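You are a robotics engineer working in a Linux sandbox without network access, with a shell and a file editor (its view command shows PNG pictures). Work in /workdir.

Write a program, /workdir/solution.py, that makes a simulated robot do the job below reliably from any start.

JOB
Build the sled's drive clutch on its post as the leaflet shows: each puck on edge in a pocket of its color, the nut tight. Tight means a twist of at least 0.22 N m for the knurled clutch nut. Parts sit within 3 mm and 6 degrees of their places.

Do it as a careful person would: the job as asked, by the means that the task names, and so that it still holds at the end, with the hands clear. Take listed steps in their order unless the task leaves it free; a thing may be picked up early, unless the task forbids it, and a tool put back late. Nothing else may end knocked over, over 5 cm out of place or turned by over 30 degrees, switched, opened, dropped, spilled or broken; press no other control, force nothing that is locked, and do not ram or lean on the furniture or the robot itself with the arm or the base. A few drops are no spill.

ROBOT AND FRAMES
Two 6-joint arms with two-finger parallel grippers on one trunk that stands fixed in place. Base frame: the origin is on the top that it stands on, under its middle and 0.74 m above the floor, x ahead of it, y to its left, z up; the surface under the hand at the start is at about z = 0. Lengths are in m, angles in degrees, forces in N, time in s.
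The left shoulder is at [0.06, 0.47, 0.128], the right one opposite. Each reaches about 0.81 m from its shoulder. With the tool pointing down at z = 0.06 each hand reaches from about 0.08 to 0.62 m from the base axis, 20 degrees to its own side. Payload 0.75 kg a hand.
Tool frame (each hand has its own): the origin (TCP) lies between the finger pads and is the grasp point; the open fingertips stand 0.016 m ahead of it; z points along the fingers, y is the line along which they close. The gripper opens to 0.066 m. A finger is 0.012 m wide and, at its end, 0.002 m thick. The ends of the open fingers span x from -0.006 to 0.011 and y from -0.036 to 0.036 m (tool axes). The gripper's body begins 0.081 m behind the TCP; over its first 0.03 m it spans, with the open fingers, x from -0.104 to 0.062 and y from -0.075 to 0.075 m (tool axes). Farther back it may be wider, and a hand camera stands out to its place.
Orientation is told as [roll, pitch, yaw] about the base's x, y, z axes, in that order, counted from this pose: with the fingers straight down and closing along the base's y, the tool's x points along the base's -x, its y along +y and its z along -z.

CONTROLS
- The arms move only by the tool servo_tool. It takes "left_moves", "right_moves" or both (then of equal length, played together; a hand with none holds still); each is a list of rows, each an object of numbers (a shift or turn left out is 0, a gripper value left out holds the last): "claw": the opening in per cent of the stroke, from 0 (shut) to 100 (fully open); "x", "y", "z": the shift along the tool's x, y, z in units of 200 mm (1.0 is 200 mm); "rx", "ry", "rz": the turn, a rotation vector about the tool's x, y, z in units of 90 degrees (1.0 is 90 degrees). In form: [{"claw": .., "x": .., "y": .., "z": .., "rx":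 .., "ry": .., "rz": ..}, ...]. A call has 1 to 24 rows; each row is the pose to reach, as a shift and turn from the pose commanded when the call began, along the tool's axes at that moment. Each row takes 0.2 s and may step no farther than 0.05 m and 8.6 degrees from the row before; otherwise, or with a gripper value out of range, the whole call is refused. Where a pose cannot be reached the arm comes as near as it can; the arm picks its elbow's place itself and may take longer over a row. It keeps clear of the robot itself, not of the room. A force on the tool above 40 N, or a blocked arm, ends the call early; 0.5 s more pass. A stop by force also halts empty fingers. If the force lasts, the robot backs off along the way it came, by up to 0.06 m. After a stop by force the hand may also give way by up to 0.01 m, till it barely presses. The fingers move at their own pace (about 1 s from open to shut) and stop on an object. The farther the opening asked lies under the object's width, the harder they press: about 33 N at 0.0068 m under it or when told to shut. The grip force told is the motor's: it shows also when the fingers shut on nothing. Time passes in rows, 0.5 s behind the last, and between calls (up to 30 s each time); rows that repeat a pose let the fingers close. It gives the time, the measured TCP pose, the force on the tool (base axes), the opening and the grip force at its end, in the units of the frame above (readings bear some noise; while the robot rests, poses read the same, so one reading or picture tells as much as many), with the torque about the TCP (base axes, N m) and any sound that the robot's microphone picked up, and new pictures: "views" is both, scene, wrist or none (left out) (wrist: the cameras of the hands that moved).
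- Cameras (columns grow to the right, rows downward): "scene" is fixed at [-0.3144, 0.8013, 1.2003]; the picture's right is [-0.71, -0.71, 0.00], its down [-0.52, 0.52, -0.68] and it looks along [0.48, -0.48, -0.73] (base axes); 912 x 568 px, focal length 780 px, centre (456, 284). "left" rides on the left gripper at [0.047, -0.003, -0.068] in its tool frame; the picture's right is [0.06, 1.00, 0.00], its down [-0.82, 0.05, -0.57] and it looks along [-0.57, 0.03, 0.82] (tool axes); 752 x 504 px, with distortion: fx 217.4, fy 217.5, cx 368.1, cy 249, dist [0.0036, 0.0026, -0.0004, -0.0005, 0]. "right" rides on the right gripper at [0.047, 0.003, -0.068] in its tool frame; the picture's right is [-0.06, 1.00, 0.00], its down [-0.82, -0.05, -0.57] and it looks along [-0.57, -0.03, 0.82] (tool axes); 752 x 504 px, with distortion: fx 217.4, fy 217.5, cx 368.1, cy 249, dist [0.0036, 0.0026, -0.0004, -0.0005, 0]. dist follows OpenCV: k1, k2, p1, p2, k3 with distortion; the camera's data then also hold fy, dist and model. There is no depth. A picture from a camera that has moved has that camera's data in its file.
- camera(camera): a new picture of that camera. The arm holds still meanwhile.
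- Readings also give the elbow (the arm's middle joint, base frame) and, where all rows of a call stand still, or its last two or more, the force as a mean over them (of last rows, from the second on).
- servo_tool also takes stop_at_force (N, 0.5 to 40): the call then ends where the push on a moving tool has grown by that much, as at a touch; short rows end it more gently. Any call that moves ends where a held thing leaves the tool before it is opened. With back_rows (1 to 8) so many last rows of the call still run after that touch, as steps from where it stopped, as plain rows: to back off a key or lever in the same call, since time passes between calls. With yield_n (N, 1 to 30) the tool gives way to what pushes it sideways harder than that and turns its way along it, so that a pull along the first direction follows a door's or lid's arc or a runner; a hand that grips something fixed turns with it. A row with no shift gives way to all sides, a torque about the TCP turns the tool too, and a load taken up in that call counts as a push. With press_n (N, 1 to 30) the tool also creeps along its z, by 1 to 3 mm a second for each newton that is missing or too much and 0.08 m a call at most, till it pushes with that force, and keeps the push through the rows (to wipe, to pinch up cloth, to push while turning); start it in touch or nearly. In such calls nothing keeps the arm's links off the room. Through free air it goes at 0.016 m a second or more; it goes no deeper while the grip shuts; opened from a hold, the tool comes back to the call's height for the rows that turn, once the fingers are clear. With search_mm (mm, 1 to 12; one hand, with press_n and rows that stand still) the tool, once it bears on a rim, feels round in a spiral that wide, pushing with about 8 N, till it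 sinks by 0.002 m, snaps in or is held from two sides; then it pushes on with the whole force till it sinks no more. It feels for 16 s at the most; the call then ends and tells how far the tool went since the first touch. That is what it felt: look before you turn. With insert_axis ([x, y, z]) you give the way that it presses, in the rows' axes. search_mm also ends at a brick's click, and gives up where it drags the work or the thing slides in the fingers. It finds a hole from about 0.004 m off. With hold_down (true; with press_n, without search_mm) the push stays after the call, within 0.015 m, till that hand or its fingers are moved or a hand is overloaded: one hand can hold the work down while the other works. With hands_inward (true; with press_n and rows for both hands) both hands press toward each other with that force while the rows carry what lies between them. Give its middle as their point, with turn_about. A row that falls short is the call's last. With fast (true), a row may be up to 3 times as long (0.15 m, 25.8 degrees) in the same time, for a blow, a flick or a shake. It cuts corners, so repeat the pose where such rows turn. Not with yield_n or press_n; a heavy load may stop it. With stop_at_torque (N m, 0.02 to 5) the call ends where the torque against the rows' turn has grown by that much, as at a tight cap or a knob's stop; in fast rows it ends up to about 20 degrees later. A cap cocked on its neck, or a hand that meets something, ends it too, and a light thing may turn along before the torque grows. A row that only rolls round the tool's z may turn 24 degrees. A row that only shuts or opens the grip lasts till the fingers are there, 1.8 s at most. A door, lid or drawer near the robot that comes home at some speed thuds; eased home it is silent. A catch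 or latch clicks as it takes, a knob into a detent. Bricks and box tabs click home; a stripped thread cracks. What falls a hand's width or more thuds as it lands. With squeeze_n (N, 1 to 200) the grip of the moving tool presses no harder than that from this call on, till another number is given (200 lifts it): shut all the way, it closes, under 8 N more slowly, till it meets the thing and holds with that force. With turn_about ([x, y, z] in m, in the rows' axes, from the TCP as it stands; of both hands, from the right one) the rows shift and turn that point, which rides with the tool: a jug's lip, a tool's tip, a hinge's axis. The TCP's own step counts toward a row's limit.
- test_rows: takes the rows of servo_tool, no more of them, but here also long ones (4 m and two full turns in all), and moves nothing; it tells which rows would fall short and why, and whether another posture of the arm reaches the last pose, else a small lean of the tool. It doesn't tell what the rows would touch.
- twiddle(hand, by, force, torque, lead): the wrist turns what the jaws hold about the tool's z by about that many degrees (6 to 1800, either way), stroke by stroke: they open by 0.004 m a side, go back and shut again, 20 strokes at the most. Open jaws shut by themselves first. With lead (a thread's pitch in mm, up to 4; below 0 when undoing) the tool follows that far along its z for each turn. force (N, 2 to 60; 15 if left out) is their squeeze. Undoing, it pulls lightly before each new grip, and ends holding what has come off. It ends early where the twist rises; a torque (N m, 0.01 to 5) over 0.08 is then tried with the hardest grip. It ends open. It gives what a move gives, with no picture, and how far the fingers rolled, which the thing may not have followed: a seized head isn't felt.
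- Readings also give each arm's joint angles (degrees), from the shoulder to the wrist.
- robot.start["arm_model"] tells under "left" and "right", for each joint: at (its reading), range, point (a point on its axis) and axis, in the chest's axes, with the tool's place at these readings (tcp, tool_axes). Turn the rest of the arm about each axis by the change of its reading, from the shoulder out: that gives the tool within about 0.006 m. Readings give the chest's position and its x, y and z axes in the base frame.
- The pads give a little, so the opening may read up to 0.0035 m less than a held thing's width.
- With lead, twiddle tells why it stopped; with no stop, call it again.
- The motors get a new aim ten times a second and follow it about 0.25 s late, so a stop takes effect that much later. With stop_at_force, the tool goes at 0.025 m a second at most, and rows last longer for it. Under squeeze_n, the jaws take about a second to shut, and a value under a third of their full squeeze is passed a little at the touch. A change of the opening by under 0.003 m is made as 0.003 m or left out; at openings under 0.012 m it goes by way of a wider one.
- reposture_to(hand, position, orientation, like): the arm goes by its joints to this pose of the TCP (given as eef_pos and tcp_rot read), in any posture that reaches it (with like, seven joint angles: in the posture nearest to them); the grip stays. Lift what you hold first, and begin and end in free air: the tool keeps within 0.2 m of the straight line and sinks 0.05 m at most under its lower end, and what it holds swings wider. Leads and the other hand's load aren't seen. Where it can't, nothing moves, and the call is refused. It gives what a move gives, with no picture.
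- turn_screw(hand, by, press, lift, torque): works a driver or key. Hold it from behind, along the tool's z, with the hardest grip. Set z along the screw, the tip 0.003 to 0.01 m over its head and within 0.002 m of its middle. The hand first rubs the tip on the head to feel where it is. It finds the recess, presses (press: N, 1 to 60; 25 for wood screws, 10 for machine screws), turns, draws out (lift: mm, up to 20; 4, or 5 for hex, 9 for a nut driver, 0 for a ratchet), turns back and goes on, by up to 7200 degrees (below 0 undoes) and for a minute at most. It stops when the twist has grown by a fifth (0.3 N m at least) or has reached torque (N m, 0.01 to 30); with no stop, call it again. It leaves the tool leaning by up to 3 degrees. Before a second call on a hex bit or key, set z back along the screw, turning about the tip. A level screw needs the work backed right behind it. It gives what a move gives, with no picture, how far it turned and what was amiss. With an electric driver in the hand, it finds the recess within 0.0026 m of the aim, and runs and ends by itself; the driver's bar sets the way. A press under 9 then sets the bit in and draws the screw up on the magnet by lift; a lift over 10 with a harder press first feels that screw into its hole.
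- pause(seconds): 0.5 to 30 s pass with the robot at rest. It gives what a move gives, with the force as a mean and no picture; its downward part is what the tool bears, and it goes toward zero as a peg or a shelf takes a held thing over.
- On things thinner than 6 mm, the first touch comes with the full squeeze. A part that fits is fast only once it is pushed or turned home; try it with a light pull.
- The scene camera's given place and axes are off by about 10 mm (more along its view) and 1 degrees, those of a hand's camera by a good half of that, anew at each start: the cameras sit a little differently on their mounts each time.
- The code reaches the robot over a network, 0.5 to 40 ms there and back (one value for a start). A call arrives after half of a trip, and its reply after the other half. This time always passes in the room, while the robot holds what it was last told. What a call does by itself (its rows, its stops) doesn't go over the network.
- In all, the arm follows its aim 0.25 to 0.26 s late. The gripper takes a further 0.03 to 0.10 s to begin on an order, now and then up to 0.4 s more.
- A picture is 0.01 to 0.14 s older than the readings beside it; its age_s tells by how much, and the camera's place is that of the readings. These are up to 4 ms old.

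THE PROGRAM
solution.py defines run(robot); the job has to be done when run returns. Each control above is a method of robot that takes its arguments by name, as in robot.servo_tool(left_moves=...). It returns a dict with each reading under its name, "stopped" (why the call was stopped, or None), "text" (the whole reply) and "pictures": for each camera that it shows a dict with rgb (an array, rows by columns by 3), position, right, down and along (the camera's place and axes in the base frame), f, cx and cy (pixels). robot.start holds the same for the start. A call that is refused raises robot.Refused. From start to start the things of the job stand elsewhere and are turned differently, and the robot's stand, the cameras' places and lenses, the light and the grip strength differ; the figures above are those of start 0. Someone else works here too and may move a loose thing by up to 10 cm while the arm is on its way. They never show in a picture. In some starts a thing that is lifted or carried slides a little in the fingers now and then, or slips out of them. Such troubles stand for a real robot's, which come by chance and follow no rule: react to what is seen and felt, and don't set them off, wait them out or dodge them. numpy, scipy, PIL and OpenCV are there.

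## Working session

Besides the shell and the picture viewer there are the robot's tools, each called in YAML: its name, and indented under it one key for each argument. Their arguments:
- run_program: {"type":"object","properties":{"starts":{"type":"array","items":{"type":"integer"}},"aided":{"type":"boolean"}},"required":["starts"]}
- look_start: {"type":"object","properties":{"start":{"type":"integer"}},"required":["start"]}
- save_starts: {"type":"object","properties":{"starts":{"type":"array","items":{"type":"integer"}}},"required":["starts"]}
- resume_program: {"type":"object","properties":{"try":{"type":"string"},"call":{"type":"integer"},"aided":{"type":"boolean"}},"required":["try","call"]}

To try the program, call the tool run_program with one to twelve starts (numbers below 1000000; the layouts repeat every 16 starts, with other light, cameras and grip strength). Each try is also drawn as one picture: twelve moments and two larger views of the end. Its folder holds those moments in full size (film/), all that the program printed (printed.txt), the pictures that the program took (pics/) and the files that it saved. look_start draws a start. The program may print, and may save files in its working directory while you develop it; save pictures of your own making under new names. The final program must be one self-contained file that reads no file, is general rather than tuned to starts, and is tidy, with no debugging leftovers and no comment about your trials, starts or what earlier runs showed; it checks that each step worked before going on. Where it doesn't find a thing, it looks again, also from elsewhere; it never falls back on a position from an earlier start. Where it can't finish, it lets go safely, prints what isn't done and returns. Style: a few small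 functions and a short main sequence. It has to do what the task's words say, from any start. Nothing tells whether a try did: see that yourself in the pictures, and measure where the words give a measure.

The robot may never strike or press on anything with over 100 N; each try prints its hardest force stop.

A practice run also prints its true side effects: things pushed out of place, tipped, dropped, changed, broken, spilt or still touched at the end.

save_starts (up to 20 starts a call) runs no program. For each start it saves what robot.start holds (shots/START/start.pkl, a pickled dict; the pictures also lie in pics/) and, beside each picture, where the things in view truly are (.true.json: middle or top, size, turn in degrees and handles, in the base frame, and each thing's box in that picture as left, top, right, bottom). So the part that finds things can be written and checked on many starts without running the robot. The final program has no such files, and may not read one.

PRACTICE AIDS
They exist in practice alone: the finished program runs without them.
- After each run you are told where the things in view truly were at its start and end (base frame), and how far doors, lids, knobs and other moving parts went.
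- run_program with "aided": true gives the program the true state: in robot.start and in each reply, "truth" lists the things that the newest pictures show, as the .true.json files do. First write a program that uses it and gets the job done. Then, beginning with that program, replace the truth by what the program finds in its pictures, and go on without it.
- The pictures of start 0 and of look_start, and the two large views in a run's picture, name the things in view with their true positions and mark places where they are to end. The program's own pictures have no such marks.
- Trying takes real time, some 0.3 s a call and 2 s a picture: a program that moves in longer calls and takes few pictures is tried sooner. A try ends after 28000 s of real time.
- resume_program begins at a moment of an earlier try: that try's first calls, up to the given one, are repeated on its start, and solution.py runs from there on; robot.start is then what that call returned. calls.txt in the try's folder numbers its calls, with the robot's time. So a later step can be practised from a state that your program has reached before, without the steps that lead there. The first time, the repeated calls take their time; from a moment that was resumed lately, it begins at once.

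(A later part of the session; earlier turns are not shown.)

```bash
cd /workdir; cat dev/src/00*.py dev/src/10_parts.py dev/src/20_view.py
```

```text
"""Builds the sled's drive clutch on its post, in the order of the leaflet.

Every part is a solid of revolution, so it is found and measured by fitting its outline to the edges in a
hand camera's picture. The same fits correct the arms' readings. The left hand does the building; the
right hand brings over what lies beyond the left one's reach.
Poses are 4 x 4 matrices in the base frame. A hand's pose is that of the point between its fingertips,
a part's pose that of the middle of its underside, with z along its axis.
"""
from contextlib import suppress
from copy import copy
from functools import partial
from itertools import product

import cv2
import numpy as np
from scipy.optimize import least_squares
from scipy.spatial.transform import Rotation

MM = 0.001
DEG = np.pi / 180
UP = np.array([0.0, 0.0, 1.0])
norm, inv = np.linalg.norm, np.linalg.inv


class Trouble(Exception):
    """The job can't be finished."""


class Mishap(Exception):
    """A step went wrong and may be tried again."""


def pose(position=(0, 0, 0), turn=(0, 0, 0)):
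    matrix = np.eye(4)
    matrix[:3, :3] = cv2.Rodrigues(np.array(turn, float))[0]
    matrix[:3, 3] = position
    return matrix


def about(axis, angle):
    return pose(turn=np.eye(3)[axis] * angle)


def carry(matrix, points):
    return np.asarray(points) @ matrix[:3, :3].T + matrix[:3, 3]


def turn_of(matrix):
    return Rotation.from_matrix(matrix[:3, :3]).as_rotvec()


def raised(matrix, height):
    return pose(UP * height) @ matrix


def angle_between(a, b):
    return np.arctan2(norm(np.cross(a, b)), np.dot(a, b))


def circle(radius, height, angles):
    return np.stack(np.broadcast_arrays(radius * np.cos(angles), radius * np.sin(angles), height), -1)


# ---------------------------------------------------------------- the parts

class Part:
    """A solid of revolution. Its profile lists (radius, height) in mm: outward, up, then inward."""

    def __init__(self, name, colour, profile, face, grip=None):
        self.name, self.colour = name, colour
        self.profile = np.array(profile, float) * MM
        self.radius, self.height = self.profile.max(0)
        self.middle = (self.profile[:, 1].min() + self.height) / 2
        self.reversible, self.wide = len(profile) == 4, self.radius > 0.05
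        self.face = np.array(face, float) * MM    # inner radius, outer radius and height of its telling face
        self.width, self.depth = np.array(grip or (0, 0)) * MM   # of the grip; depth is from the top
        widest = self.profile[self.profile[:, 0] == self.radius].mean(0) * (2, 1)
        self.girth, self.waist = (self.width, self.height - self.depth / 2) if self.wide else widest   # grip if askew
        solid = np.zeros((680, 320), np.uint8)       # its cross-section, in quarters of a millimetre
        cv2.fillPoly(solid, [np.round(self.profile / MM * 4).astype(np.int32) + (2, 40)], 1)
        solid[:, :2] = solid[:, 2:3]
        self.solid = cv2.erode(solid, np.ones((3, 3), np.uint8)) > 0

    def tilt(self, rise):
        """How far it is tipped when its axis has this upward share: rings belong upright, pucks on edge."""
        rise = np.clip(rise, -1, 1)
        return abs(np.arcsin(rise)) if self in PUCKS else np.arccos(abs(rise) if self.reversible else rise)

    def contains(self, points):
        row = np.clip(points[..., 2] * 4 / MM + 40.5, 0, 679).astype(int)
        column = np.clip(np.hypot(points[..., 0], points[..., 1]) * 4 / MM + 2.5, 0, 319).astype(int)
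        return self.solid[row, column]

    def hides(self, points, eye):
        """Which of these points (in its own frame) the part hides from the eye."""
        way = (eye - points) / norm(eye - points, axis=1, keepdims=True)
        middle, size = UP * self.middle, np.hypot(self.radius, self.height - self.middle)
        along = ((middle - points) * way).sum(1, keepdims=True)
        near = norm(points + along * way - middle, axis=1) < size
        steps = np.maximum(along[near] + np.linspace(-size, size, 100), 0.8 * MM)
        near[near] = self.contains(points[near, None] + way[near, None] * steps[..., None]).any(1)
        return near

    def outline(self, eye):
        """Points and directions of the rims and flanks that the eye sees, all in the part's frame."""
        points, ways = [], []
        bearing, distance = np.arctan2(eye[1], eye[0]), np.hypot(eye[0], eye[1])
        for (r, h), (r_next, h_next) in zip(self.profile, np.roll(self.profile, -1, 0)):
            if r > 0:
                angles = np.linspace(0, 2 * np.pi, int(20 + r / MM), endpoint=False)
                points.append(circle(r, h, angles))
                ways.append(circle(1, 0, angles + np.pi / 2))
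            if r == r_next and h_next - h > 6 * MM and distance > r > 0:
                for side in (-1, 1):
                    heights = np.linspace(h, h_next, int(6 + (h_next - h) / MM / 4))[1:-1]
                    points.append(circle(r, heights, bearing + side * np.arccos(r / distance)))
                    ways.append(np.tile(UP, (len(heights), 1)))
        points, ways = np.vstack(points), np.vstack(ways)
        seen = ~self.hides(points, eye)
        return points[seen], ways[seen]


def tube(bore, radius, low, high):
    return [(bore, low), (radius, low), (radius, high), (bore, high)]


RED, BLUE, TEAL, GREY, WARM, OTHER = range(6)
POST = Part("post", GREY, [(0, 22.6), (75, 22.6), (12.5, 35.5), (12.5, 129.7), (10.5, 131.8), (5.6, 131.8),
                           (5.6, 152), (5, 153), (0, 153)], (25, 75, 22.6))
BUSHING = Part("bronze bushing", WARM, [(13, 0), (18, 0), (18, 22), (13.8, 22)], (13.8, 18, 22), (36, 10))
WHITE_WASHER = Part("white thrust washer", GREY, tube(12.9, 22, 0.7, 3.3), (12.9, 22, 3.3), (44, 7))
SHEAVE = Part("sliding sheave", GREY, [(13, 0), (20, 0), (75, 12), (75, 52), (72.3, 52), (72.3, 17), (19, 17),
                                       (19, 49), (17.7, 51), (14, 51)], (72, 75, 52), (38, 18))
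SEAT = Part("black spring seat", GREY, tube(20, 27, 0.7, 3.3), (20, 27, 3.3), (54, 7))
SPRING = Part("clutch spring", WARM, tube(21.5, 25.5, 1.5, 22.5), (21.5, 25.5, 22.5), (51, 11))
RED_PUCK = Part("red puck", RED, tube(0, 14, -8, 8), (5, 14, 8), (16, 14))
BLUE_PUCK = Part("blue puck", BLUE, tube(0, 14, -8, 8), (5, 14, 8), (16, 14))
COLLAR = Part("stepped collar", GREY, [(13, 0), (26, 0), (26, 3.6), (17, 3.6), (17, 17.3), (15.8, 18.5), (13, 18.5)],
              (17, 26, 3.6), (34, 10))
COVER = Part("clutch cover", WARM, [(18, 0), (75, 0), (75, 2.4), (64.4, 4.2), (26, 4), (26, 15.5), (17.8, 15.5)],
             (26, 75, 2.4), (52, 9))
STEEL_WASHER = Part("steel washer", GREY, tube(6.8, 22, 0.7, 3.3), (6.8, 22, 3.3), (44, 7))
NUT = Part("clutch nut", GREY, [(6.3, 0), (13.7, 0), (13.7, 4.5), (18.8, 4.5), (18.8, 16), (6.3, 16)],
           (6.3, 18.8, 16), (38, 10))
PUCKS = (RED_PUCK, BLUE_PUCK)
THIN_RINGS = (WHITE_WASHER, SEAT, STEEL_WASHER)
RINGS = (POST, SHEAVE, COVER, BUSHING, WHITE_WASHER, SEAT, SPRING, COLLAR, STEEL_WASHER, NUT)
POCKET = np.array([(29.3, -11.65, 16.5), (65.5, 11.65, 28.6)]) * MM    # a box in the sheave; red ones at 0, 120, 240 deg
PUCK_ORBIT = 46.5 * MM


def box_outline(corners, eye):
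    """Points and directions of the edges that bound a box as the eye sees it."""
    points, ways, facing = [], [], np.array([eye < corners[0], eye > corners[1]])
    for axis, i, j in np.ndindex(3, 2, 2):
        b, c = (axis + 1) % 3, (axis + 2) % 3
        if facing[i, b] != facing[j, c]:
            edge = np.linspace(*corners, 3 + int(np.ptp(corners[:, axis]) / (2 * MM)))[1:-1]
            edge[:, b], edge[:, c] = corners[i, b], corners[j, c]
            points.append(edge)
            ways.append(np.tile(np.eye(3)[axis], (len(edge), 1)))
    return np.vstack(points), np.vstack(ways)


def joined(pieces):
    """One outline from several, each given with its pose."""
    def outline(eye):
        edges = [(place, *piece(carry(inv(place), eye))) for piece, place in pieces]
        return (np.vstack([carry(place, points) for place, points, _ in edges]),
                np.vstack([ways @ place[:3, :3].T for place, _, ways in edges]))
    return outline


# ---------------------------------------------------------------- seeing

FINGER = np.array([(11.3, 18.4, -36), (5.1, 0, 0), (-5.1, 0, 0), (-18.7, 3.75, -36)]) * MM   # outline of a tip
FINGER_ROOT = np.array([(-33, 7.7, -74), (-33, 90, -74), (24, 90, -62), (27, 6, -62), (15, 6, -50)]) * MM


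def finger_points(points, opening, side):
    return (points + (0, opening / 2, 0)) * (1, side, 1)


class View:
    """A hand camera's picture, with the place from which it was taken."""

    def __init__(self, picture, camera, hand, opening, grey=None):
        self.camera, self.hand, self.opening, self.grey = camera, hand, opening, grey
        self.focal = np.array([picture["f"], picture.get("fy", picture["f"])])
        self.centre = np.array([picture["cx"], picture["cy"]])
        self.dist = np.array(picture.get("dist", np.zeros(5)), float)
        self.show(cv2.GaussianBlur(np.float32(picture["rgb"]), (0, 0), 0.7))
        self.clear = np.zeros(self.image.shape[:2], np.float32)
        self.clear[3:-3, 3:-3] = 1

    def show(self, image):
        self.image, self.tinted = image, {}
        self.slopes = [cv2.Sobel(image, -1, *order, ksize=1) / 2 for order in ((1, 0), (0, 1))]
        self.light = cv2.GaussianBlur(image.mean(2), (0, 0), 1.5)[..., None] + 30

    def showing(self, part):
        """The view in which this part's edges show best: for a puck, one in which all but its colour is blank."""
        if part in PUCKS and part not in self.tinted:
            red, green, blue = np.moveaxis(self.image / self.grey, 2, 0)
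            tint = np.minimum(red - 2.6 * green + 1.6 * blue, 3 * (red - blue) * (1 if part.colour == RED else -1))
            self.tinted[part] = copy(self)
            self.tinted[part].show(np.dstack([np.float32(120 + 100 * np.maximum(tint, 0))] * 3))
        return self.tinted.get(part, self)

    def mask_fingers(self):
        for side in (-1, 1):
            tip = finger_points(FINGER, self.opening, side)
            root = finger_points(FINGER_ROOT, self.opening, side)
            for corners in (np.vstack([tip, root[:1], tip[1] + 1.8 * (tip[0] - tip[1])]), root):
                hull = cv2.convexHull(np.int32(self.project(carry(self.hand, corners))))
                cv2.fillPoly(self.clear, [hull], 0)
                cv2.polylines(self.clear, [hull], True, 0, 5)

    @property
    def eye(self):
        return self.camera[:3, 3]

    def project(self, points):
        local = (points - self.eye) @ self.camera[:3, :3]
        depth = np.maximum(local[..., 2], 1e-3)
        x, y = np.clip(local[..., 0] / depth, -4, 4), np.clip(local[..., 1] / depth, -4, 4)
        k1, k2, p1, p2, k3 = self.dist
        r2 = np.minimum(x * x + y * y, 6)
        grow = 1 + r2 * (k1 + r2 * (k2 + r2 * k3))
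        bent = [x * grow + 2 * p1 * x * y + p2 * (r2 + 2 * x * x), y * grow + p1 * (r2 + 2 * y * y) + 2 * p2 * x * y]
        return np.stack(bent, -1) * self.focal + self.centre

    def colours(self, points):
        """At these points: the kind of colour (-1 where hidden) and whether it is as bright as paper."""
        pixels = self.project(points)
        colour = sample(self.image, pixels)
        level = np.log((colour + 12) / (self.grey + 12))
        red, blue = level[..., 0] - level[..., 1], level[..., 2] - level[..., 1]
        kind = np.select([sample(self.clear, pixels) < 0.99, (red > 0.45) & (red + 1.6 * blue > 0.2),
                          (blue > 0.25) & (blue - red > 0.6), (red < -0.14) & (blue < 0.03),
                          np.hypot(red, blue) < 0.22, blue < -0.1], [-1, RED, BLUE, TEAL, GREY, WARM], OTHER)
        return kind, (kind == GREY) & (colour.mean(-1) > 0.5 * (255 + self.grey.mean()))

    def normals(self, points, ways):
        """Where edges show in the picture, and the directions across them."""
        pixels = self.project(points)
        along = self.project(points + 1e-4 * ways) - pixels
        return pixels, along[..., ::-1] * (1, -1) / (norm(along, axis=-1, keepdims=True) + 1e-12)

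    def edge_strength(self, pixels, normals):
        """The step in colour across each normal, and the same as a share of the brightness."""
        gx, gy = (sample(slope, pixels) for slope in self.slopes)
        nx, ny = normals[..., :1], normals[..., 1:]
        across, along = norm(gx * nx + gy * ny, axis=-1), norm(gx * ny - gy * nx, axis=-1)
        return across, np.maximum(across - along, 0) / np.maximum(sample(self.light, pixels), 30)

    def find_edges(self, points, ways, reach):
        """For each model edge, the likeliest picture edge within reach (pixels), and how clear it is."""
        pixels, normals = self.normals(points, ways)
        steps = np.linspace(-reach, reach, int(8 * reach) + 1)
        trail = pixels[:, None] + steps[:, None] * normals[:, None]
        step, share = self.edge_strength(trail, normals[:, None])
        peak = np.zeros(step.shape, bool)
        peak[:, 1:-1] = (step[:, 1:-1] >= step[:, :-2]) & (step[:, 1:-1] > step[:, 2:])
        clearness = peak * share ** 2 / (share ** 2 + 0.04 ** 2) * (sample(self.clear, trail) > 0.99)
        best = (clearness * share ** 0.3 * np.exp(-0.7 * (steps / reach) ** 2)).argmax(1)
        rows = np.arange(len(points))
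        around = np.stack([step[rows, np.clip(best + k, 0, len(steps) - 1)] for k in (-3, 0, 3)])
        bend = np.minimum(around[0] - 2 * around[1] + around[2], -1e-3)
        shift = steps[best] + np.clip(0.375 * (around[0] - around[2]) / bend, -0.5, 0.5)
        found = pixels + shift[:, None] * normals
        ahead, behind = (sample(self.image, found + k * normals).mean(1) for k in (2, -2))
        glare = 0.3 * (ahead - behind) / (ahead + behind + 10)     # the bright side of an edge bleeds outward
        return found + glare[:, None] * normals, normals, clearness[rows, best]


def sample(image, pixels):
    flat = np.float32(pixels).reshape(len(pixels), -1, 2)
    values = cv2.remap(image, flat[..., 0], flat[..., 1], cv2.INTER_LINEAR)
    return values.reshape(pixels.shape[:-1] + values.shape[2:])


def hidden(view, points, covers):
    """Which of these points the covering (part, pose) pairs hide."""
    return np.any([part.hides(carry(inv(place), points), carry(inv(place), view.eye)) for part, place in covers], 0)


def visible_edges(view, outline, place, covers=()):
    """The outline's edges (own frame) that neither the fingers nor the covers hide."""
    points, ways = outline(carry(inv(place), view.eye))
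    seen = (sample(view.clear, view.project(carry(place, points))) > 0.99) & ~hidden(view, carry(place, points), covers)
    return points[seen], ways[seen]


def fit(view, outline, guess, frame, spread, shift=(0, 0, 0), covers=()):
    """Moves an outline onto the picture's edges, from the shifted guess; gives its pose and the share that matches.

    spread tells how far the guess may be off: three shifts and three turns, along and about the frame's axes.
    """
    state, spread = np.r_[shift @ frame[:3, :3], 0, 0, 0], np.array(spread, float)

    def placed(x):
        return frame @ pose(x[:3], x[3:]) @ inv(frame) @ guess

    for reach in (4, 2.5, 1.5, 1.5):
        points, ways = visible_edges(view, outline, placed(state), covers)
        if len(points) < 12:
            return placed(state), 0.0
        found, normals, weight = view.find_edges(carry(placed(state), points), ways @ placed(state)[:3, :3].T, reach)

        def gaps(x):
            return ((view.project(carry(placed(x), points)) - found) * normals).sum(1)

        gap = gaps(state)
        slope = np.stack([(gaps(state + 1e-5 * unit) - gap) / 1e-5 for unit in np.eye(6)], 1)
        change = np.zeros(6)
        for _ in range(5):
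            trust = weight / (1 + ((gap + slope @ change) / (0.3 * reach)) ** 2) * 200 / len(points)
            change = -np.linalg.solve(slope.T * trust @ slope + np.diag(spread ** -2),
                                      slope.T * trust @ gap + state / spread ** 2)
        state = state + change
    return placed(state), float(np.mean(weight * np.exp(-(gaps(state) / 0.9) ** 2)))


def best_shift(view, outline, place, shifts, covers=(), toll=0.0):
    """The one among these shifts of a pose (base axes) at which the outline meets the most edges, and how many."""
    points, ways = visible_edges(view, outline, place, covers)
    if len(points) < 12:
        return np.zeros(3), 0.0
    keep = slice(None, None, 1 + len(points) // 130)
    points, ways = carry(place, points[keep]), ways[keep] @ place[:3, :3].T
    pixels = view.project(points + shifts[:, None])
    share = view.edge_strength(pixels, view.normals(points, ways)[1])[1]
    score = (share / (share + 0.05) * sample(view.clear, pixels)).mean(1)
    return shifts[np.argmax(score * (1 - toll * norm(shifts, axis=1)))], score.max()


def grid(*axes):
    """All points of a grid; each axis is given as (half its length, its step)."""
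    ticks = [step * np.arange(-round(half / step), round(half / step) + 1) for half, step in axes]
    return np.stack(np.meshgrid(*ticks, indexing="ij"), -1).reshape(-1, len(axes))


def finger_outline(opening):
    shares = np.linspace(0.08, 0.92, 14)[:, None]
    points, ways = [], []
    for side in (-1, 1):
        corners = finger_points(FINGER, opening, side)
        for a, b, at in zip(corners, corners[1:], (shares, shares[2:-2], shares)):
            points.append(a + at * (b - a))
            ways.append(np.tile(b - a, (len(at), 1)) / norm(b - a))
    return lambda eye: (np.vstack(points), np.vstack(ways))cat: 'dev/src/00*.py': No such file or directory
```

```bash
cd /workdir; cat dev/src/25_find.py dev/src/30_arm.py
```

```text
# ---------------------------------------------------------------- finding things

RAIL_TOP, PUCK_AXIS = 14 * MM, 19 * MM       # heights at which the thin rings and the pucks are laid out
TURNS = np.linspace(0, 2 * np.pi, 36, endpoint=False)


class Thing:
    """A part and where it is."""

    def __init__(self, part, place, match=0.0):
        self.part, self.place, self.match = part, place, match

    @property
    def middle(self):
        return carry(self.place, UP * self.part.middle)

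    @property
    def spot(self):
        return self.middle * (1, 1, 0)

    @property
    def face(self):
        return carry(self.place, circle(self.part.face[:2] @ (0.6, 0.4), self.part.face[2], TURNS))

    @property
    def heights(self):
        """Of its lowest and its highest point."""
        heights = carry(self.place, circle(*self.part.profile.T[..., None], TURNS))[..., 2]
        return heights.min(), heights.max()

    @property
    def askew(self):
        return self.part.tilt(self.place[2, 2]) > (25 if self.part in PUCKS else 8) * DEG

    @property
    def width(self):
        return self.part.girth if self.askew else self.part.width

    def overlaps(self, other):
        return norm(self.spot - other.spot) < 0.75 * (self.part.radius + other.part.radius)


def lying(part, point, tip, yaw):
    """The pose of a part that is tipped toward a direction and has its lowest point at this point's height."""
    thing = Thing(part, about(2, yaw * DEG) @ about(1, tip * DEG))
    return pose(point - thing.spot - UP * thing.heights[0]) @ thing.place


def resting_poses(part, point):
    """How a part may lie after a fall: level, leaning on something, on its side or upside down."""
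    tips = (0, 15) if part.wide else (0, 22, 45, 67, 90) + (158, 180) * (not part.reversible)
    steps = {0: 360, 90: 30, 180: 360}
    return [lying(part, point, tip, yaw) for tip in tips
            for yaw in range(0, 180 if tip == 90 and part.reversible else 360, steps.get(tip, 45))]


def cells_around(middle, half, step):
    ticks = np.arange(-half, half, step)
    return np.stack(np.broadcast_arrays(middle[0] + ticks[:, None], middle[1] + ticks, middle[2]), -1)


def peaks(cells, score, least, count):
    found = (score == cv2.dilate(score, np.ones((11, 11)))) & (score > least)
    return cells[found][np.argsort(-score[found])[:count]]


def ring_guesses(view, part, middle):
    """Poses at which the picture, seen from above, has rims like those of the part's face."""
    step, height = part.radius / 12, RAIL_TOP * (part in THIN_RINGS)
    cells = cells_around(middle + UP * (height + part.face[2]), 0.34, step)
    pixels = view.project(cells)
    image = cv2.GaussianBlur(sample(view.image, pixels), (0, 0), 0.7)
    slope = np.gradient(image, axis=0) + 1j * np.gradient(image, axis=1)
    clear = cv2.erode(np.uint8(sample(view.clear, pixels) > 0.99), np.ones((3, 3)))
    edges = clear * (slope ** 2).sum(2) / ((abs(slope) ** 2).sum(2) + (0.06 * (image.mean(2) + 30)) ** 2)
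    x, y = np.mgrid[-15:16, -15:16]
    rims = sum(np.exp(-(np.hypot(x, y) - r / step) ** 2 / 1.5) for r in part.face[:2])
    rims = rims / rims.sum() * np.exp(2j * np.arctan2(y, x))
    score = cv2.filter2D(edges.real.copy(), -1, rims.real) + cv2.filter2D(edges.imag.copy(), -1, rims.imag)
    return [pose(cell - UP * part.face[2]) for cell in peaks(cells, score, 0.18, 5)]


def likeliest(view, part, places, doubt, covers=()):
    """These poses, each shifted to where it meets the most edges, as things; the best first."""
    step = 1.5 * norm(places[0][:3, 3] - view.eye) / view.focal[0]
    shifts, things = grid((doubt, step), (doubt, step), (0, 1)), []
    for place in places:
        shift, score = best_shift(view.showing(part), part.outline, place, shifts, covers)
        things.append(Thing(part, pose(shift) @ place, score))
    return sorted(things, key=lambda thing: -thing.match)


def puck_guesses(view, part, middle):
    """Poses, on edge or flat, for the patches that have a puck's colour."""
    cells = cells_around(middle + UP * PUCK_AXIS, 0.34, 3 * MM)
    share = cv2.GaussianBlur(np.float32(view.colours(cells)[0] == part.colour), (0, 0), 3)
    guesses = []
    for cell in peaks(cells, share, 0.35, 9):
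        places = [lying(part, cell - UP * part.radius, 90, yaw) for yaw in range(0, 180, 30)]
        guesses.append(likeliest(view, part, places + [lying(part, cell * (1, 1, 0), 0, 0)], 12 * MM)[0].place)
    return guesses


def colour_share(view, thing, covers=()):
    """How much of its face shows in its own colour; pucks are seen by their colour anyway."""
    kinds = view.colours(thing.face)[0]
    kinds = kinds[(kinds >= 0) & ~hidden(view, thing.face, covers)]
    return 1.0 if thing.part in PUCKS else np.sum(kinds == thing.part.colour) / max(1, len(kinds))


def is_side_on(view, thing):
    """Whether a ring is seen from its side, so that any straight edge would pass for its rims."""
    return thing.part in RINGS and abs(np.cos(angle_between(thing.place[:3, 2], thing.middle - view.eye))) < 0.35


def merit(view, thing, covers=()):
    """The match, less what speaks against it. A slanted thin ring looks much like a level one."""
    side_on = thing.askew and is_side_on(view, thing)
    slanted = thing.askew and thing.part in THIN_RINGS
    buried = sum(np.mean(part.contains(carry(inv(place), thing.face))) for part, place in covers) > 0.2
    discoloured = colour_share(view, thing, covers) < 0.4
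    return thing.match - 0.25 * side_on * (1 + slanted) - 0.12 * slanted - 0.3 * buried - 0.15 * discoloured


def is_plausible(view, thing):
    """Whether it is near and mostly in view, has its colour, and has the table around it and not a leaflet."""
    part, place = thing.part, thing.place
    shown = len(visible_edges(view, part.outline, place)[0]) / len(part.outline(carry(inv(place), view.eye))[0])
    around, paper = view.colours(thing.spot + circle(part.radius + np.array([[0.012], [0.02], [0.03]]), 0, TURNS))
    seen = max(1, np.sum(around >= 0))
    return (merit(view, thing) > 0.33 and shown > 0.5 and norm(thing.spot - view.eye) < 0.46 + part.radius
            and colour_share(view, thing) > 0.4 and np.sum(around == GREY) > 0.15 * seen and np.sum(paper) < 0.5 * seen)


def measure(view, part, guess, doubt, rise, covers=()):
    """Searches around a guess that may be off by the doubt, and by the rise in height; then fits the outline."""
    view, thing = view.showing(part), Thing(part, guess)
    step = max(1.3 * norm(thing.middle - view.eye) / view.focal[0], doubt / 16)
    shifts = grid((doubt, step), (doubt, step), (min(rise, doubt), 3 * step))
    tipping = 10 * DEG if 0.1 < abs(guess[2, 2]) < 0.99 else 2 * rise
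    return Thing(part, *fit(view, part.outline, guess, pose(thing.middle), [0.02, 0.02, rise / 3, tipping, tipping, 0.2],
                            best_shift(view, part.outline, guess, shifts, covers)[0], covers))


def identify(view, part, points, doubt, covers=()):
    """The best fit of a part that may lie in any way near one of these points."""
    places = [place for point in points for place in resting_poses(part, point)]
    rank = partial(merit, view, covers=covers)
    guesses = sorted(likeliest(view, part, places, doubt, covers), key=rank)[-8:]
    return max((measure(view, part, guess.place, 3 * MM, 0.012, covers) for guess in guesses), key=rank)


def middle_of(view):
    return (view.eye - 0.08 * view.hand[:3, 0]) * (1, 1, 0)


def find_parts(view, parts, rise):
    """The parts that a view shows lying in the usual way. Where several would fit one spot, the best fit counts."""
    found = [measure(view, part, guess, 0.3 * part.radius, rise) for part in parts
             for guess in (puck_guesses if part in PUCKS else ring_guesses)(view, part, middle_of(view))]
    return without_rivals([thing for thing in found if is_plausible(view, thing)])


def find_fallen(view, part, known):
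    """A slow search for a part that may lie in any way, on the table between the known obstacles."""
    def is_free(spot, margin):
        return clearance(spot[None] - UP, known) > margin
    spots = [spot for spot in middle_of(view) + grid((0.2, 0.04), (0.2, 0.04), (0, 1)) if is_free(spot, -0.015)]
    busy = [spot for spot in spots if likeliest(view, part, [lying(part, spot, 0, 0)], 0.02)[0].match > 0.2]
    found = [identify(view, part, [spot], 0.021) for spot in busy]
    return [thing for thing in found
            if thing.match > 0.47 and is_free(thing.spot, 0) and is_plausible(view, thing) and not is_side_on(view, thing)]


def without_rivals(things):
    kept = []
    for thing in sorted(things, key=lambda thing: (thing.part.wide, thing.match), reverse=True):
        if not any(thing.overlaps(other) for other in kept):
            kept.append(thing)
    return kept


def leaflet_feet(kind, light, grey):
    """Long straight steps from the table's grey up to a brighter grey beyond it, in a picture seen from above."""
    before, beyond = np.roll(light, 1, 0), np.roll(light, -1, 0)
    step = (beyond > 1.08 * before) & (beyond > grey) & (np.roll(kind, 2, 0) == GREY) & (np.roll(kind, -1, 0) == GREY)
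    return cv2.morphologyEx(cv2.dilate(np.uint8(step), np.ones((3, 1))), cv2.MORPH_OPEN, np.ones((1, 25)))


def map_table(views):
    """The cells of the table that are the foot of a leaflet, teal (the idler's parts) and wood (rack and rail)."""
    cells = cells_around(np.array([0.4, 0, 0]), 0.8, 4 * MM)[100:290]
    votes, total = np.zeros((3,) + cells.shape[:2]), 1e-9
    for view in views:
        kind = view.colours(cells)[0]
        foot = leaflet_feet(kind, sample(view.image, view.project(cells)).mean(2), view.grey.mean())
        weight = cv2.erode(np.uint8(kind >= 0), np.ones((7, 7))) / norm(cells - view.eye, axis=2) ** 4
        votes, total = votes + weight * np.stack([foot, kind == TEAL, kind == WARM]), total + weight
    foot, teal, wood = votes / total > 0.3
    _, labels, sizes, _ = cv2.connectedComponentsWithStats(cv2.dilate(np.uint8(foot), np.ones((3, 9))))
    foot &= sizes[labels, cv2.CC_STAT_WIDTH] > 60
    teal = cv2.morphologyEx(np.uint8(teal), cv2.MORPH_OPEN, np.ones((3, 3))) > 0
    return [cells[::3, ::3][found[::3, ::3]] for found in (foot, teal, wood)]


# ---------------------------------------------------------------- the arms

UPPER_ARM, FOREARM, WRIST_TO_TCP = 0.3059, 0.3000, 0.1997
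TIPS = pose((3 * MM, 0, 16 * MM))            # the fingertips in the tool frame
DOWN = np.diag([-1.0, 1.0, -1.0, 1.0])       # the tool pointing down
LOWEST = np.array([-170, -85, 14, -165, 25, -168]) * DEG
HIGHEST = np.array([170, 79, 160, 165, 123, 168]) * DEG
FULL_OPENING = 0.066


def hand_pose(position, yaw, lean=0.0):
    """Fingers down, turned by the yaw; with lean they point away from the camera's side."""
    return pose(position) @ about(2, yaw) @ about(1, -lean) @ DOWN


class Arm:
    """One arm. Joints: bearing, upper arm from upright, elbow, forearm roll, wrist pitch, wrist roll."""

    def __init__(self, robot, side):
        self.robot, self.side = robot, side
        self.shoulder = np.array([0.06, 0.47 if side == "left" else -0.47, 0.128])
        self.error = np.zeros(8)       # six joint offsets and two sags, which the readings lack
        self.sightings = []            # what calibrate() goes by
        self.read(robot.start)
        picture = robot.start["pictures"][side]
        camera = pose(picture["position"])
        camera[:3, :3] = Rotation.from_matrix(np.c_[picture["right"], picture["down"], picture["along"]]).as_matrix()
        self.mount = inv(self.forward(self.joints) @ TIPS) @ camera
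        self.bias = np.zeros(6)        # what the commands need beyond friction, as with a load
        self.held = None               # the thing in the fingers, placed in the hand's frame
        self.grip = 0.0                # the opening at which the fingers took it
        self.reset()

    def read(self, reply):
        tool = pose(reply[self.side + "_eef_pos"])
        tool[:3, :3] = Rotation.from_euler("xyz", reply[self.side + "_tcp_rot"], degrees=True).as_matrix()
        self.joints = self.inverse(tool @ DOWN)
        self.opening = reply[self.side + "_opening"]
        self.reply = reply

    def forward(self, q):
        elbow = pose(self.shoulder) @ about(2, q[0]) @ about(1, q[1]) @ pose(UP * UPPER_ARM)
        wrist = elbow @ about(1, q[2]) @ pose(UP * FOREARM)
        return wrist @ about(2, q[3]) @ about(1, q[4]) @ about(2, q[5]) @ pose(UP * WRIST_TO_TCP)

    def forearm(self, hand):
        """Points along the middle of the arm, from the wrist back to the middle of the upper arm."""
        q = self.inverse(hand @ inv(TIPS))
        upper = carry(about(2, q[0]) @ about(1, q[1]), UP * UPPER_ARM)
        wrist = carry(hand @ inv(TIPS), -UP * WRIST_TO_TCP)
        return np.vstack([np.linspace(wrist, self.shoulder + upper, 16), self.shoulder + np.linspace(upper, upper / 2, 8)])

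    def inverse(self, tool):
        """The joints for a tool pose; beyond reach, the elbow comes out straight."""
        x, y, z = carry(tool, -UP * WRIST_TO_TCP) - self.shoulder
        elbow = np.arccos(np.clip((x * x + y * y + z * z - UPPER_ARM ** 2 - FOREARM ** 2)
                                  / (2 * UPPER_ARM * FOREARM), -1, 1))
        bearing = np.arctan2(y, x)
        upper = np.arctan2(np.hypot(x, y), z) - np.arctan2(FOREARM * np.sin(elbow), UPPER_ARM + FOREARM * np.cos(elbow))
        wrist = (about(1, -upper - elbow) @ about(2, -bearing) @ tool)[:3, :3]
        return np.array([bearing, upper, elbow, np.arctan2(wrist[1, 2], wrist[0, 2]),
                         np.arccos(np.clip(wrist[2, 2], -1, 1)), np.arctan2(wrist[2, 1], -wrist[2, 0])])

    @staticmethod
    def levers(q):
        """How hard the arm's weight turns the shoulder and the elbow."""
        return 1.5 * np.sin(q[1]) + np.sin(q[1] + q[2]), np.sin(q[1] + q[2])

    def friction(self, q):
        """The middle and half the width of the band in which a command doesn't move each joint."""
        half = np.array([0.2, 0.25 + 0.42 * abs(self.levers(q)[0]), 0.38, 0.1, 0.2, 0.17]) * DEG
        return half * (0, -1, -1, 0, 0, 0), half

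    def bend(self, q, error):
        return error[:6] + np.r_[0, error[6:] * self.levers(q), 0, 0, 0]

    def hand_at(self, q, error=None):
        return self.forward(q + self.bend(q, self.error if error is None else error)) @ TIPS

    @property
    def hand(self):
        return self.hand_at(self.joints)

    @property
    def holds(self):
        return self.held is not None and abs(self.opening - self.grip) < 3 * MM

    def joints_for(self, hand):
        true = self.inverse(hand @ inv(TIPS))
        return true - self.bend(true - self.bend(true, self.error), self.error)

    def reaches(self, hand, margin=0.0):
        q = self.joints_for(hand)
        return bool(np.all(q > LOWEST + margin * np.array([0, 0, 1, 0, 0, 0])) and np.all(q < HIGHEST)
                    and self.inverse(hand @ inv(TIPS))[2] > 0)

    def within_reach(self, hand):
        """The pose, drawn toward the shoulder if the arm would have to stretch for it."""
        x, y, z = carry(hand @ inv(TIPS), -UP * WRIST_TO_TCP) - self.shoulder
        elbow = LOWEST[2] + self.error[2] + self.error[7]
        limit = np.sqrt(UPPER_ARM ** 2 + FOREARM ** 2 + 2 * UPPER_ARM * FOREARM * np.cos(elbow) - z * z)
        return pose(np.array([x, y, 0]) * min(0, limit / np.hypot(x, y) - 1)) @ hand

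    def bearing(self, point):
        return np.arctan2(point[1] - self.shoulder[1], point[0] - self.shoulder[0])

    def reset(self):
        """Gives the motors a known aim again, since rows count from the last one."""
        self.command = self.joints + self.friction(self.joints)[0] + self.bias
        tool = self.forward(self.command)
        turn = Rotation.from_matrix((tool @ DOWN)[:3, :3]).as_euler("xyz", degrees=True)
        self.read(self.robot.reposture_to(hand=self.side, position=tool[:3, 3].tolist(), orientation=turn.tolist(),
                                          like=self.reply[self.side + "_joint angles"]))

    def send(self, commands, claw=None):
        """Plays joint commands as rows."""
        for first in range(0, len(commands), 24):
            origin, rows = inv(self.forward(self.command)), []
            for self.command in commands[first:first + 24]:
                step = origin @ self.forward(self.command)
                values = np.r_[step[:3, 3] / 0.2, turn_of(step) / (90 * DEG)]
                rows.append(dict(zip(("x", "y", "z", "rx", "ry", "rz"), values.tolist())))
                if claw is not None:
                    rows[-1]["claw"] = float(np.clip(100 * claw / FULL_OPENING, 0, 100))
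            self.read(self.robot.servo_tool(**{self.side + "_moves": rows}))
            if self.reply["stopped"]:
                raise Mishap(f"the {self.side} arm was {self.reply['stopped'].split(';')[0]}")
            if "out of reach" in self.reply["text"]:
                raise Mishap(f"the {self.side} arm fell short")

    def follow(self, path, claw=None, touching=False):
        """Takes the joints along a path, leading each by its friction, and learns from what they miss."""
        commands, last, way = [], self.joints, np.zeros(6)
        for q in path:
            moving = abs(q - last) > 0.05 * DEG
            way, last = np.where(moving, np.sign(q - last), way), np.where(moving, q, last)
            middle, half = self.friction(q)
            commands.append(q + middle + way * half + self.bias)
        self.send(commands + [commands[-1]] * 2 + [q + middle + self.bias], claw)
        if not touching:
            miss = abs(way) * (q - self.joints)
            self.bias = self.bias + 0.8 * miss - 0.55 * np.clip(miss, -0.3 * DEG, 0.3 * DEG)    # less from mere scatter

    def line(self, start, goal, step):
        """Joints along the straight way between two poses; the hand turns the way its wrist can."""
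        q_start, q_goal = self.joints_for(start), self.joints_for(goal)
        yaw = (q_goal - q_start) @ (1, 0, 0, 0, 0, -1)
        rest = turn_of(inv(start) @ about(2, -yaw) @ goal)
        count = int(max(norm(goal[:3, 3] - start[:3, 3]) / step, (abs(yaw) + norm(rest)) / (6 * DEG))) + 1
        path = []
        for share in np.arange(1, count + 1) / count:
            hand = about(2, share * yaw) @ start @ pose(turn=share * rest)
            hand[:3, 3] = start[:3, 3] + share * (goal[:3, 3] - start[:3, 3])
            path.append(np.clip(self.joints_for(self.within_reach(hand)), LOWEST - DEG, HIGHEST))
        return path

    def move(self, *goals, step=0.022, claw=None, touching=False):
        starts = (self.hand,) + goals
        self.follow([q for a, b in zip(starts, goals) for q in self.line(a, b, step)], claw, touching)

    def touch_down(self, goal, doubt):
        """Steps down till a surface within the doubt of the goal holds the hand back, then stops pressing on it."""
        for height in np.arange(doubt, -doubt - 5 * MM, -2.5 * MM):
            before = self.hand[2, 3]
            self.move(raised(goal, height), step=5 * MM, touching=height < doubt)
            if self.hand[2, 3] > max(before - 1.5 * MM, goal[2, 3] + height + 4 * MM):
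                break
        self.follow([self.joints], touching=True)

    def settle(self, goal, tolerance):
        """Brings what the hand holds close to its goal. A joint scatters when it moves, so few are moved."""
        point = self.held.place[:, 3] if self.held else np.eye(4)[3]
        nudges = np.eye(6)[[0, 1, 4]] * 1e-4
        for _ in range(12):
            effects = np.array([(self.hand_at(self.joints + nudge) - self.hand) @ point for nudge in nudges])[:, :3]
            shares = ((goal - self.hand) @ point)[:3] @ inv(effects)
            needed = abs(shares) * norm(effects, axis=1) > tolerance * np.array([1, 4, 1])
            if not needed.any():
                return
            self.follow([self.joints + shares * needed @ nudges])

    def dip_to(self, goal):
        """Goes down to the goal's height by the shoulder alone, which near the shoulder's own height is straight."""
        drop = self.hand[2, 3] - goal[2, 3]
        turn = np.eye(6)[1] * drop / norm((goal[:3, 3] - self.shoulder)[:2])
        self.follow([self.joints + turn * share for share in np.linspace(0, 1, 8)[1:]], touching=True)

    def roll_by(self, angle):
        self.send([self.command + np.eye(6)[5] * angle * share for share in (0.25, 0.5, 0.75, 1, 1, 1)])

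    def set_jaws(self, opening):
        self.send([self.command] * 6, opening)

    def picture(self):
        return self.robot.camera(camera=self.side)["pictures"][self.side]

    def view_of(self, picture, joints):
        hand = self.hand_at(joints)
        view = View(picture, hand @ self.mount, hand, self.opening, self.grey)
        view.mask_fingers()
        view.joints = joints
        return view

    def look(self):
        return self.view_of(self.picture(), self.joints)

    def find_mount(self, pictures):
        """Finds how the camera sits on the hand: in the mean of several pictures only the fingers are sharp."""
        mean = dict(pictures[0], rgb=np.mean([picture["rgb"] for picture in pictures], 0))
        view, outline = View(mean, self.mount, np.eye(4), self.opening), finger_outline(self.opening)
        shifts = grid((12 * MM, 0.8 * MM), (12 * MM, 0.8 * MM), (24 * MM, 2 * MM)) @ self.mount[:3, :3].T
        shift = best_shift(view, outline, np.eye(4), shifts)[0]
        hand, match = fit(view, outline, np.eye(4), np.eye(4), [0.01] * 3 + [0.3 * DEG] * 3, shift)
        if match < 0.4:
            raise Mishap(f"the {self.side} camera doesn't show the fingers")
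        self.mount = inv(hand) @ self.mount
        self.grey = np.median([picture["rgb"][:200] for picture in pictures], (0, 1, 2))   # mostly the table

    def note(self, view, thing, height, landmark=None):
        """Keeps a sighting of a thing that is known to stand level at this height, for calibrate()."""
        part = thing.part
        middle = thing.place @ pose(UP * part.face[2])
        spread = 0.5 * MM + 0.3 * norm(middle[:3, 3] - view.eye) ** 2 / view.focal[0] / part.radius
        self.sightings.append((view.joints, inv(view.hand) @ middle, height + part.face[2], spread,
                               part.wide, landmark))

    def calibrate(self, known=()):
        """Finds the joint errors by which sighted things stand level, at their heights, and stay in one place."""
        def misfit(error):
            rows, landmarks = [error / (np.array([1, 1.5, 1.5, 1.5, 1.5, 1.5, 0.7, 0.7]) * DEG)], {}
            for joints, seen, height, spread, wide, landmark in self.sightings:
                place = self.hand_at(joints, error) @ seen
                rows.append(np.r_[(place[2, 3] - height) / spread, wide * place[:2, 2] / (spread * 8)])
                if landmark:
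                    landmarks.setdefault(landmark, []).append((*place[:2, 3], 1 / spread))
            for landmark, places in landmarks.items():
                places = np.array(places)
                middle = known[landmark][:2] if landmark in known else np.average(places[:, :2], 0, places[:, 2] ** 2)
                rows.append(((places[:, :2] - middle) * places[:, 2:]).ravel())
            return np.concatenate(rows)
        self.error = least_squares(misfit, self.error, loss="soft_l1", x_scale=DEG, max_nfev=25).x
```

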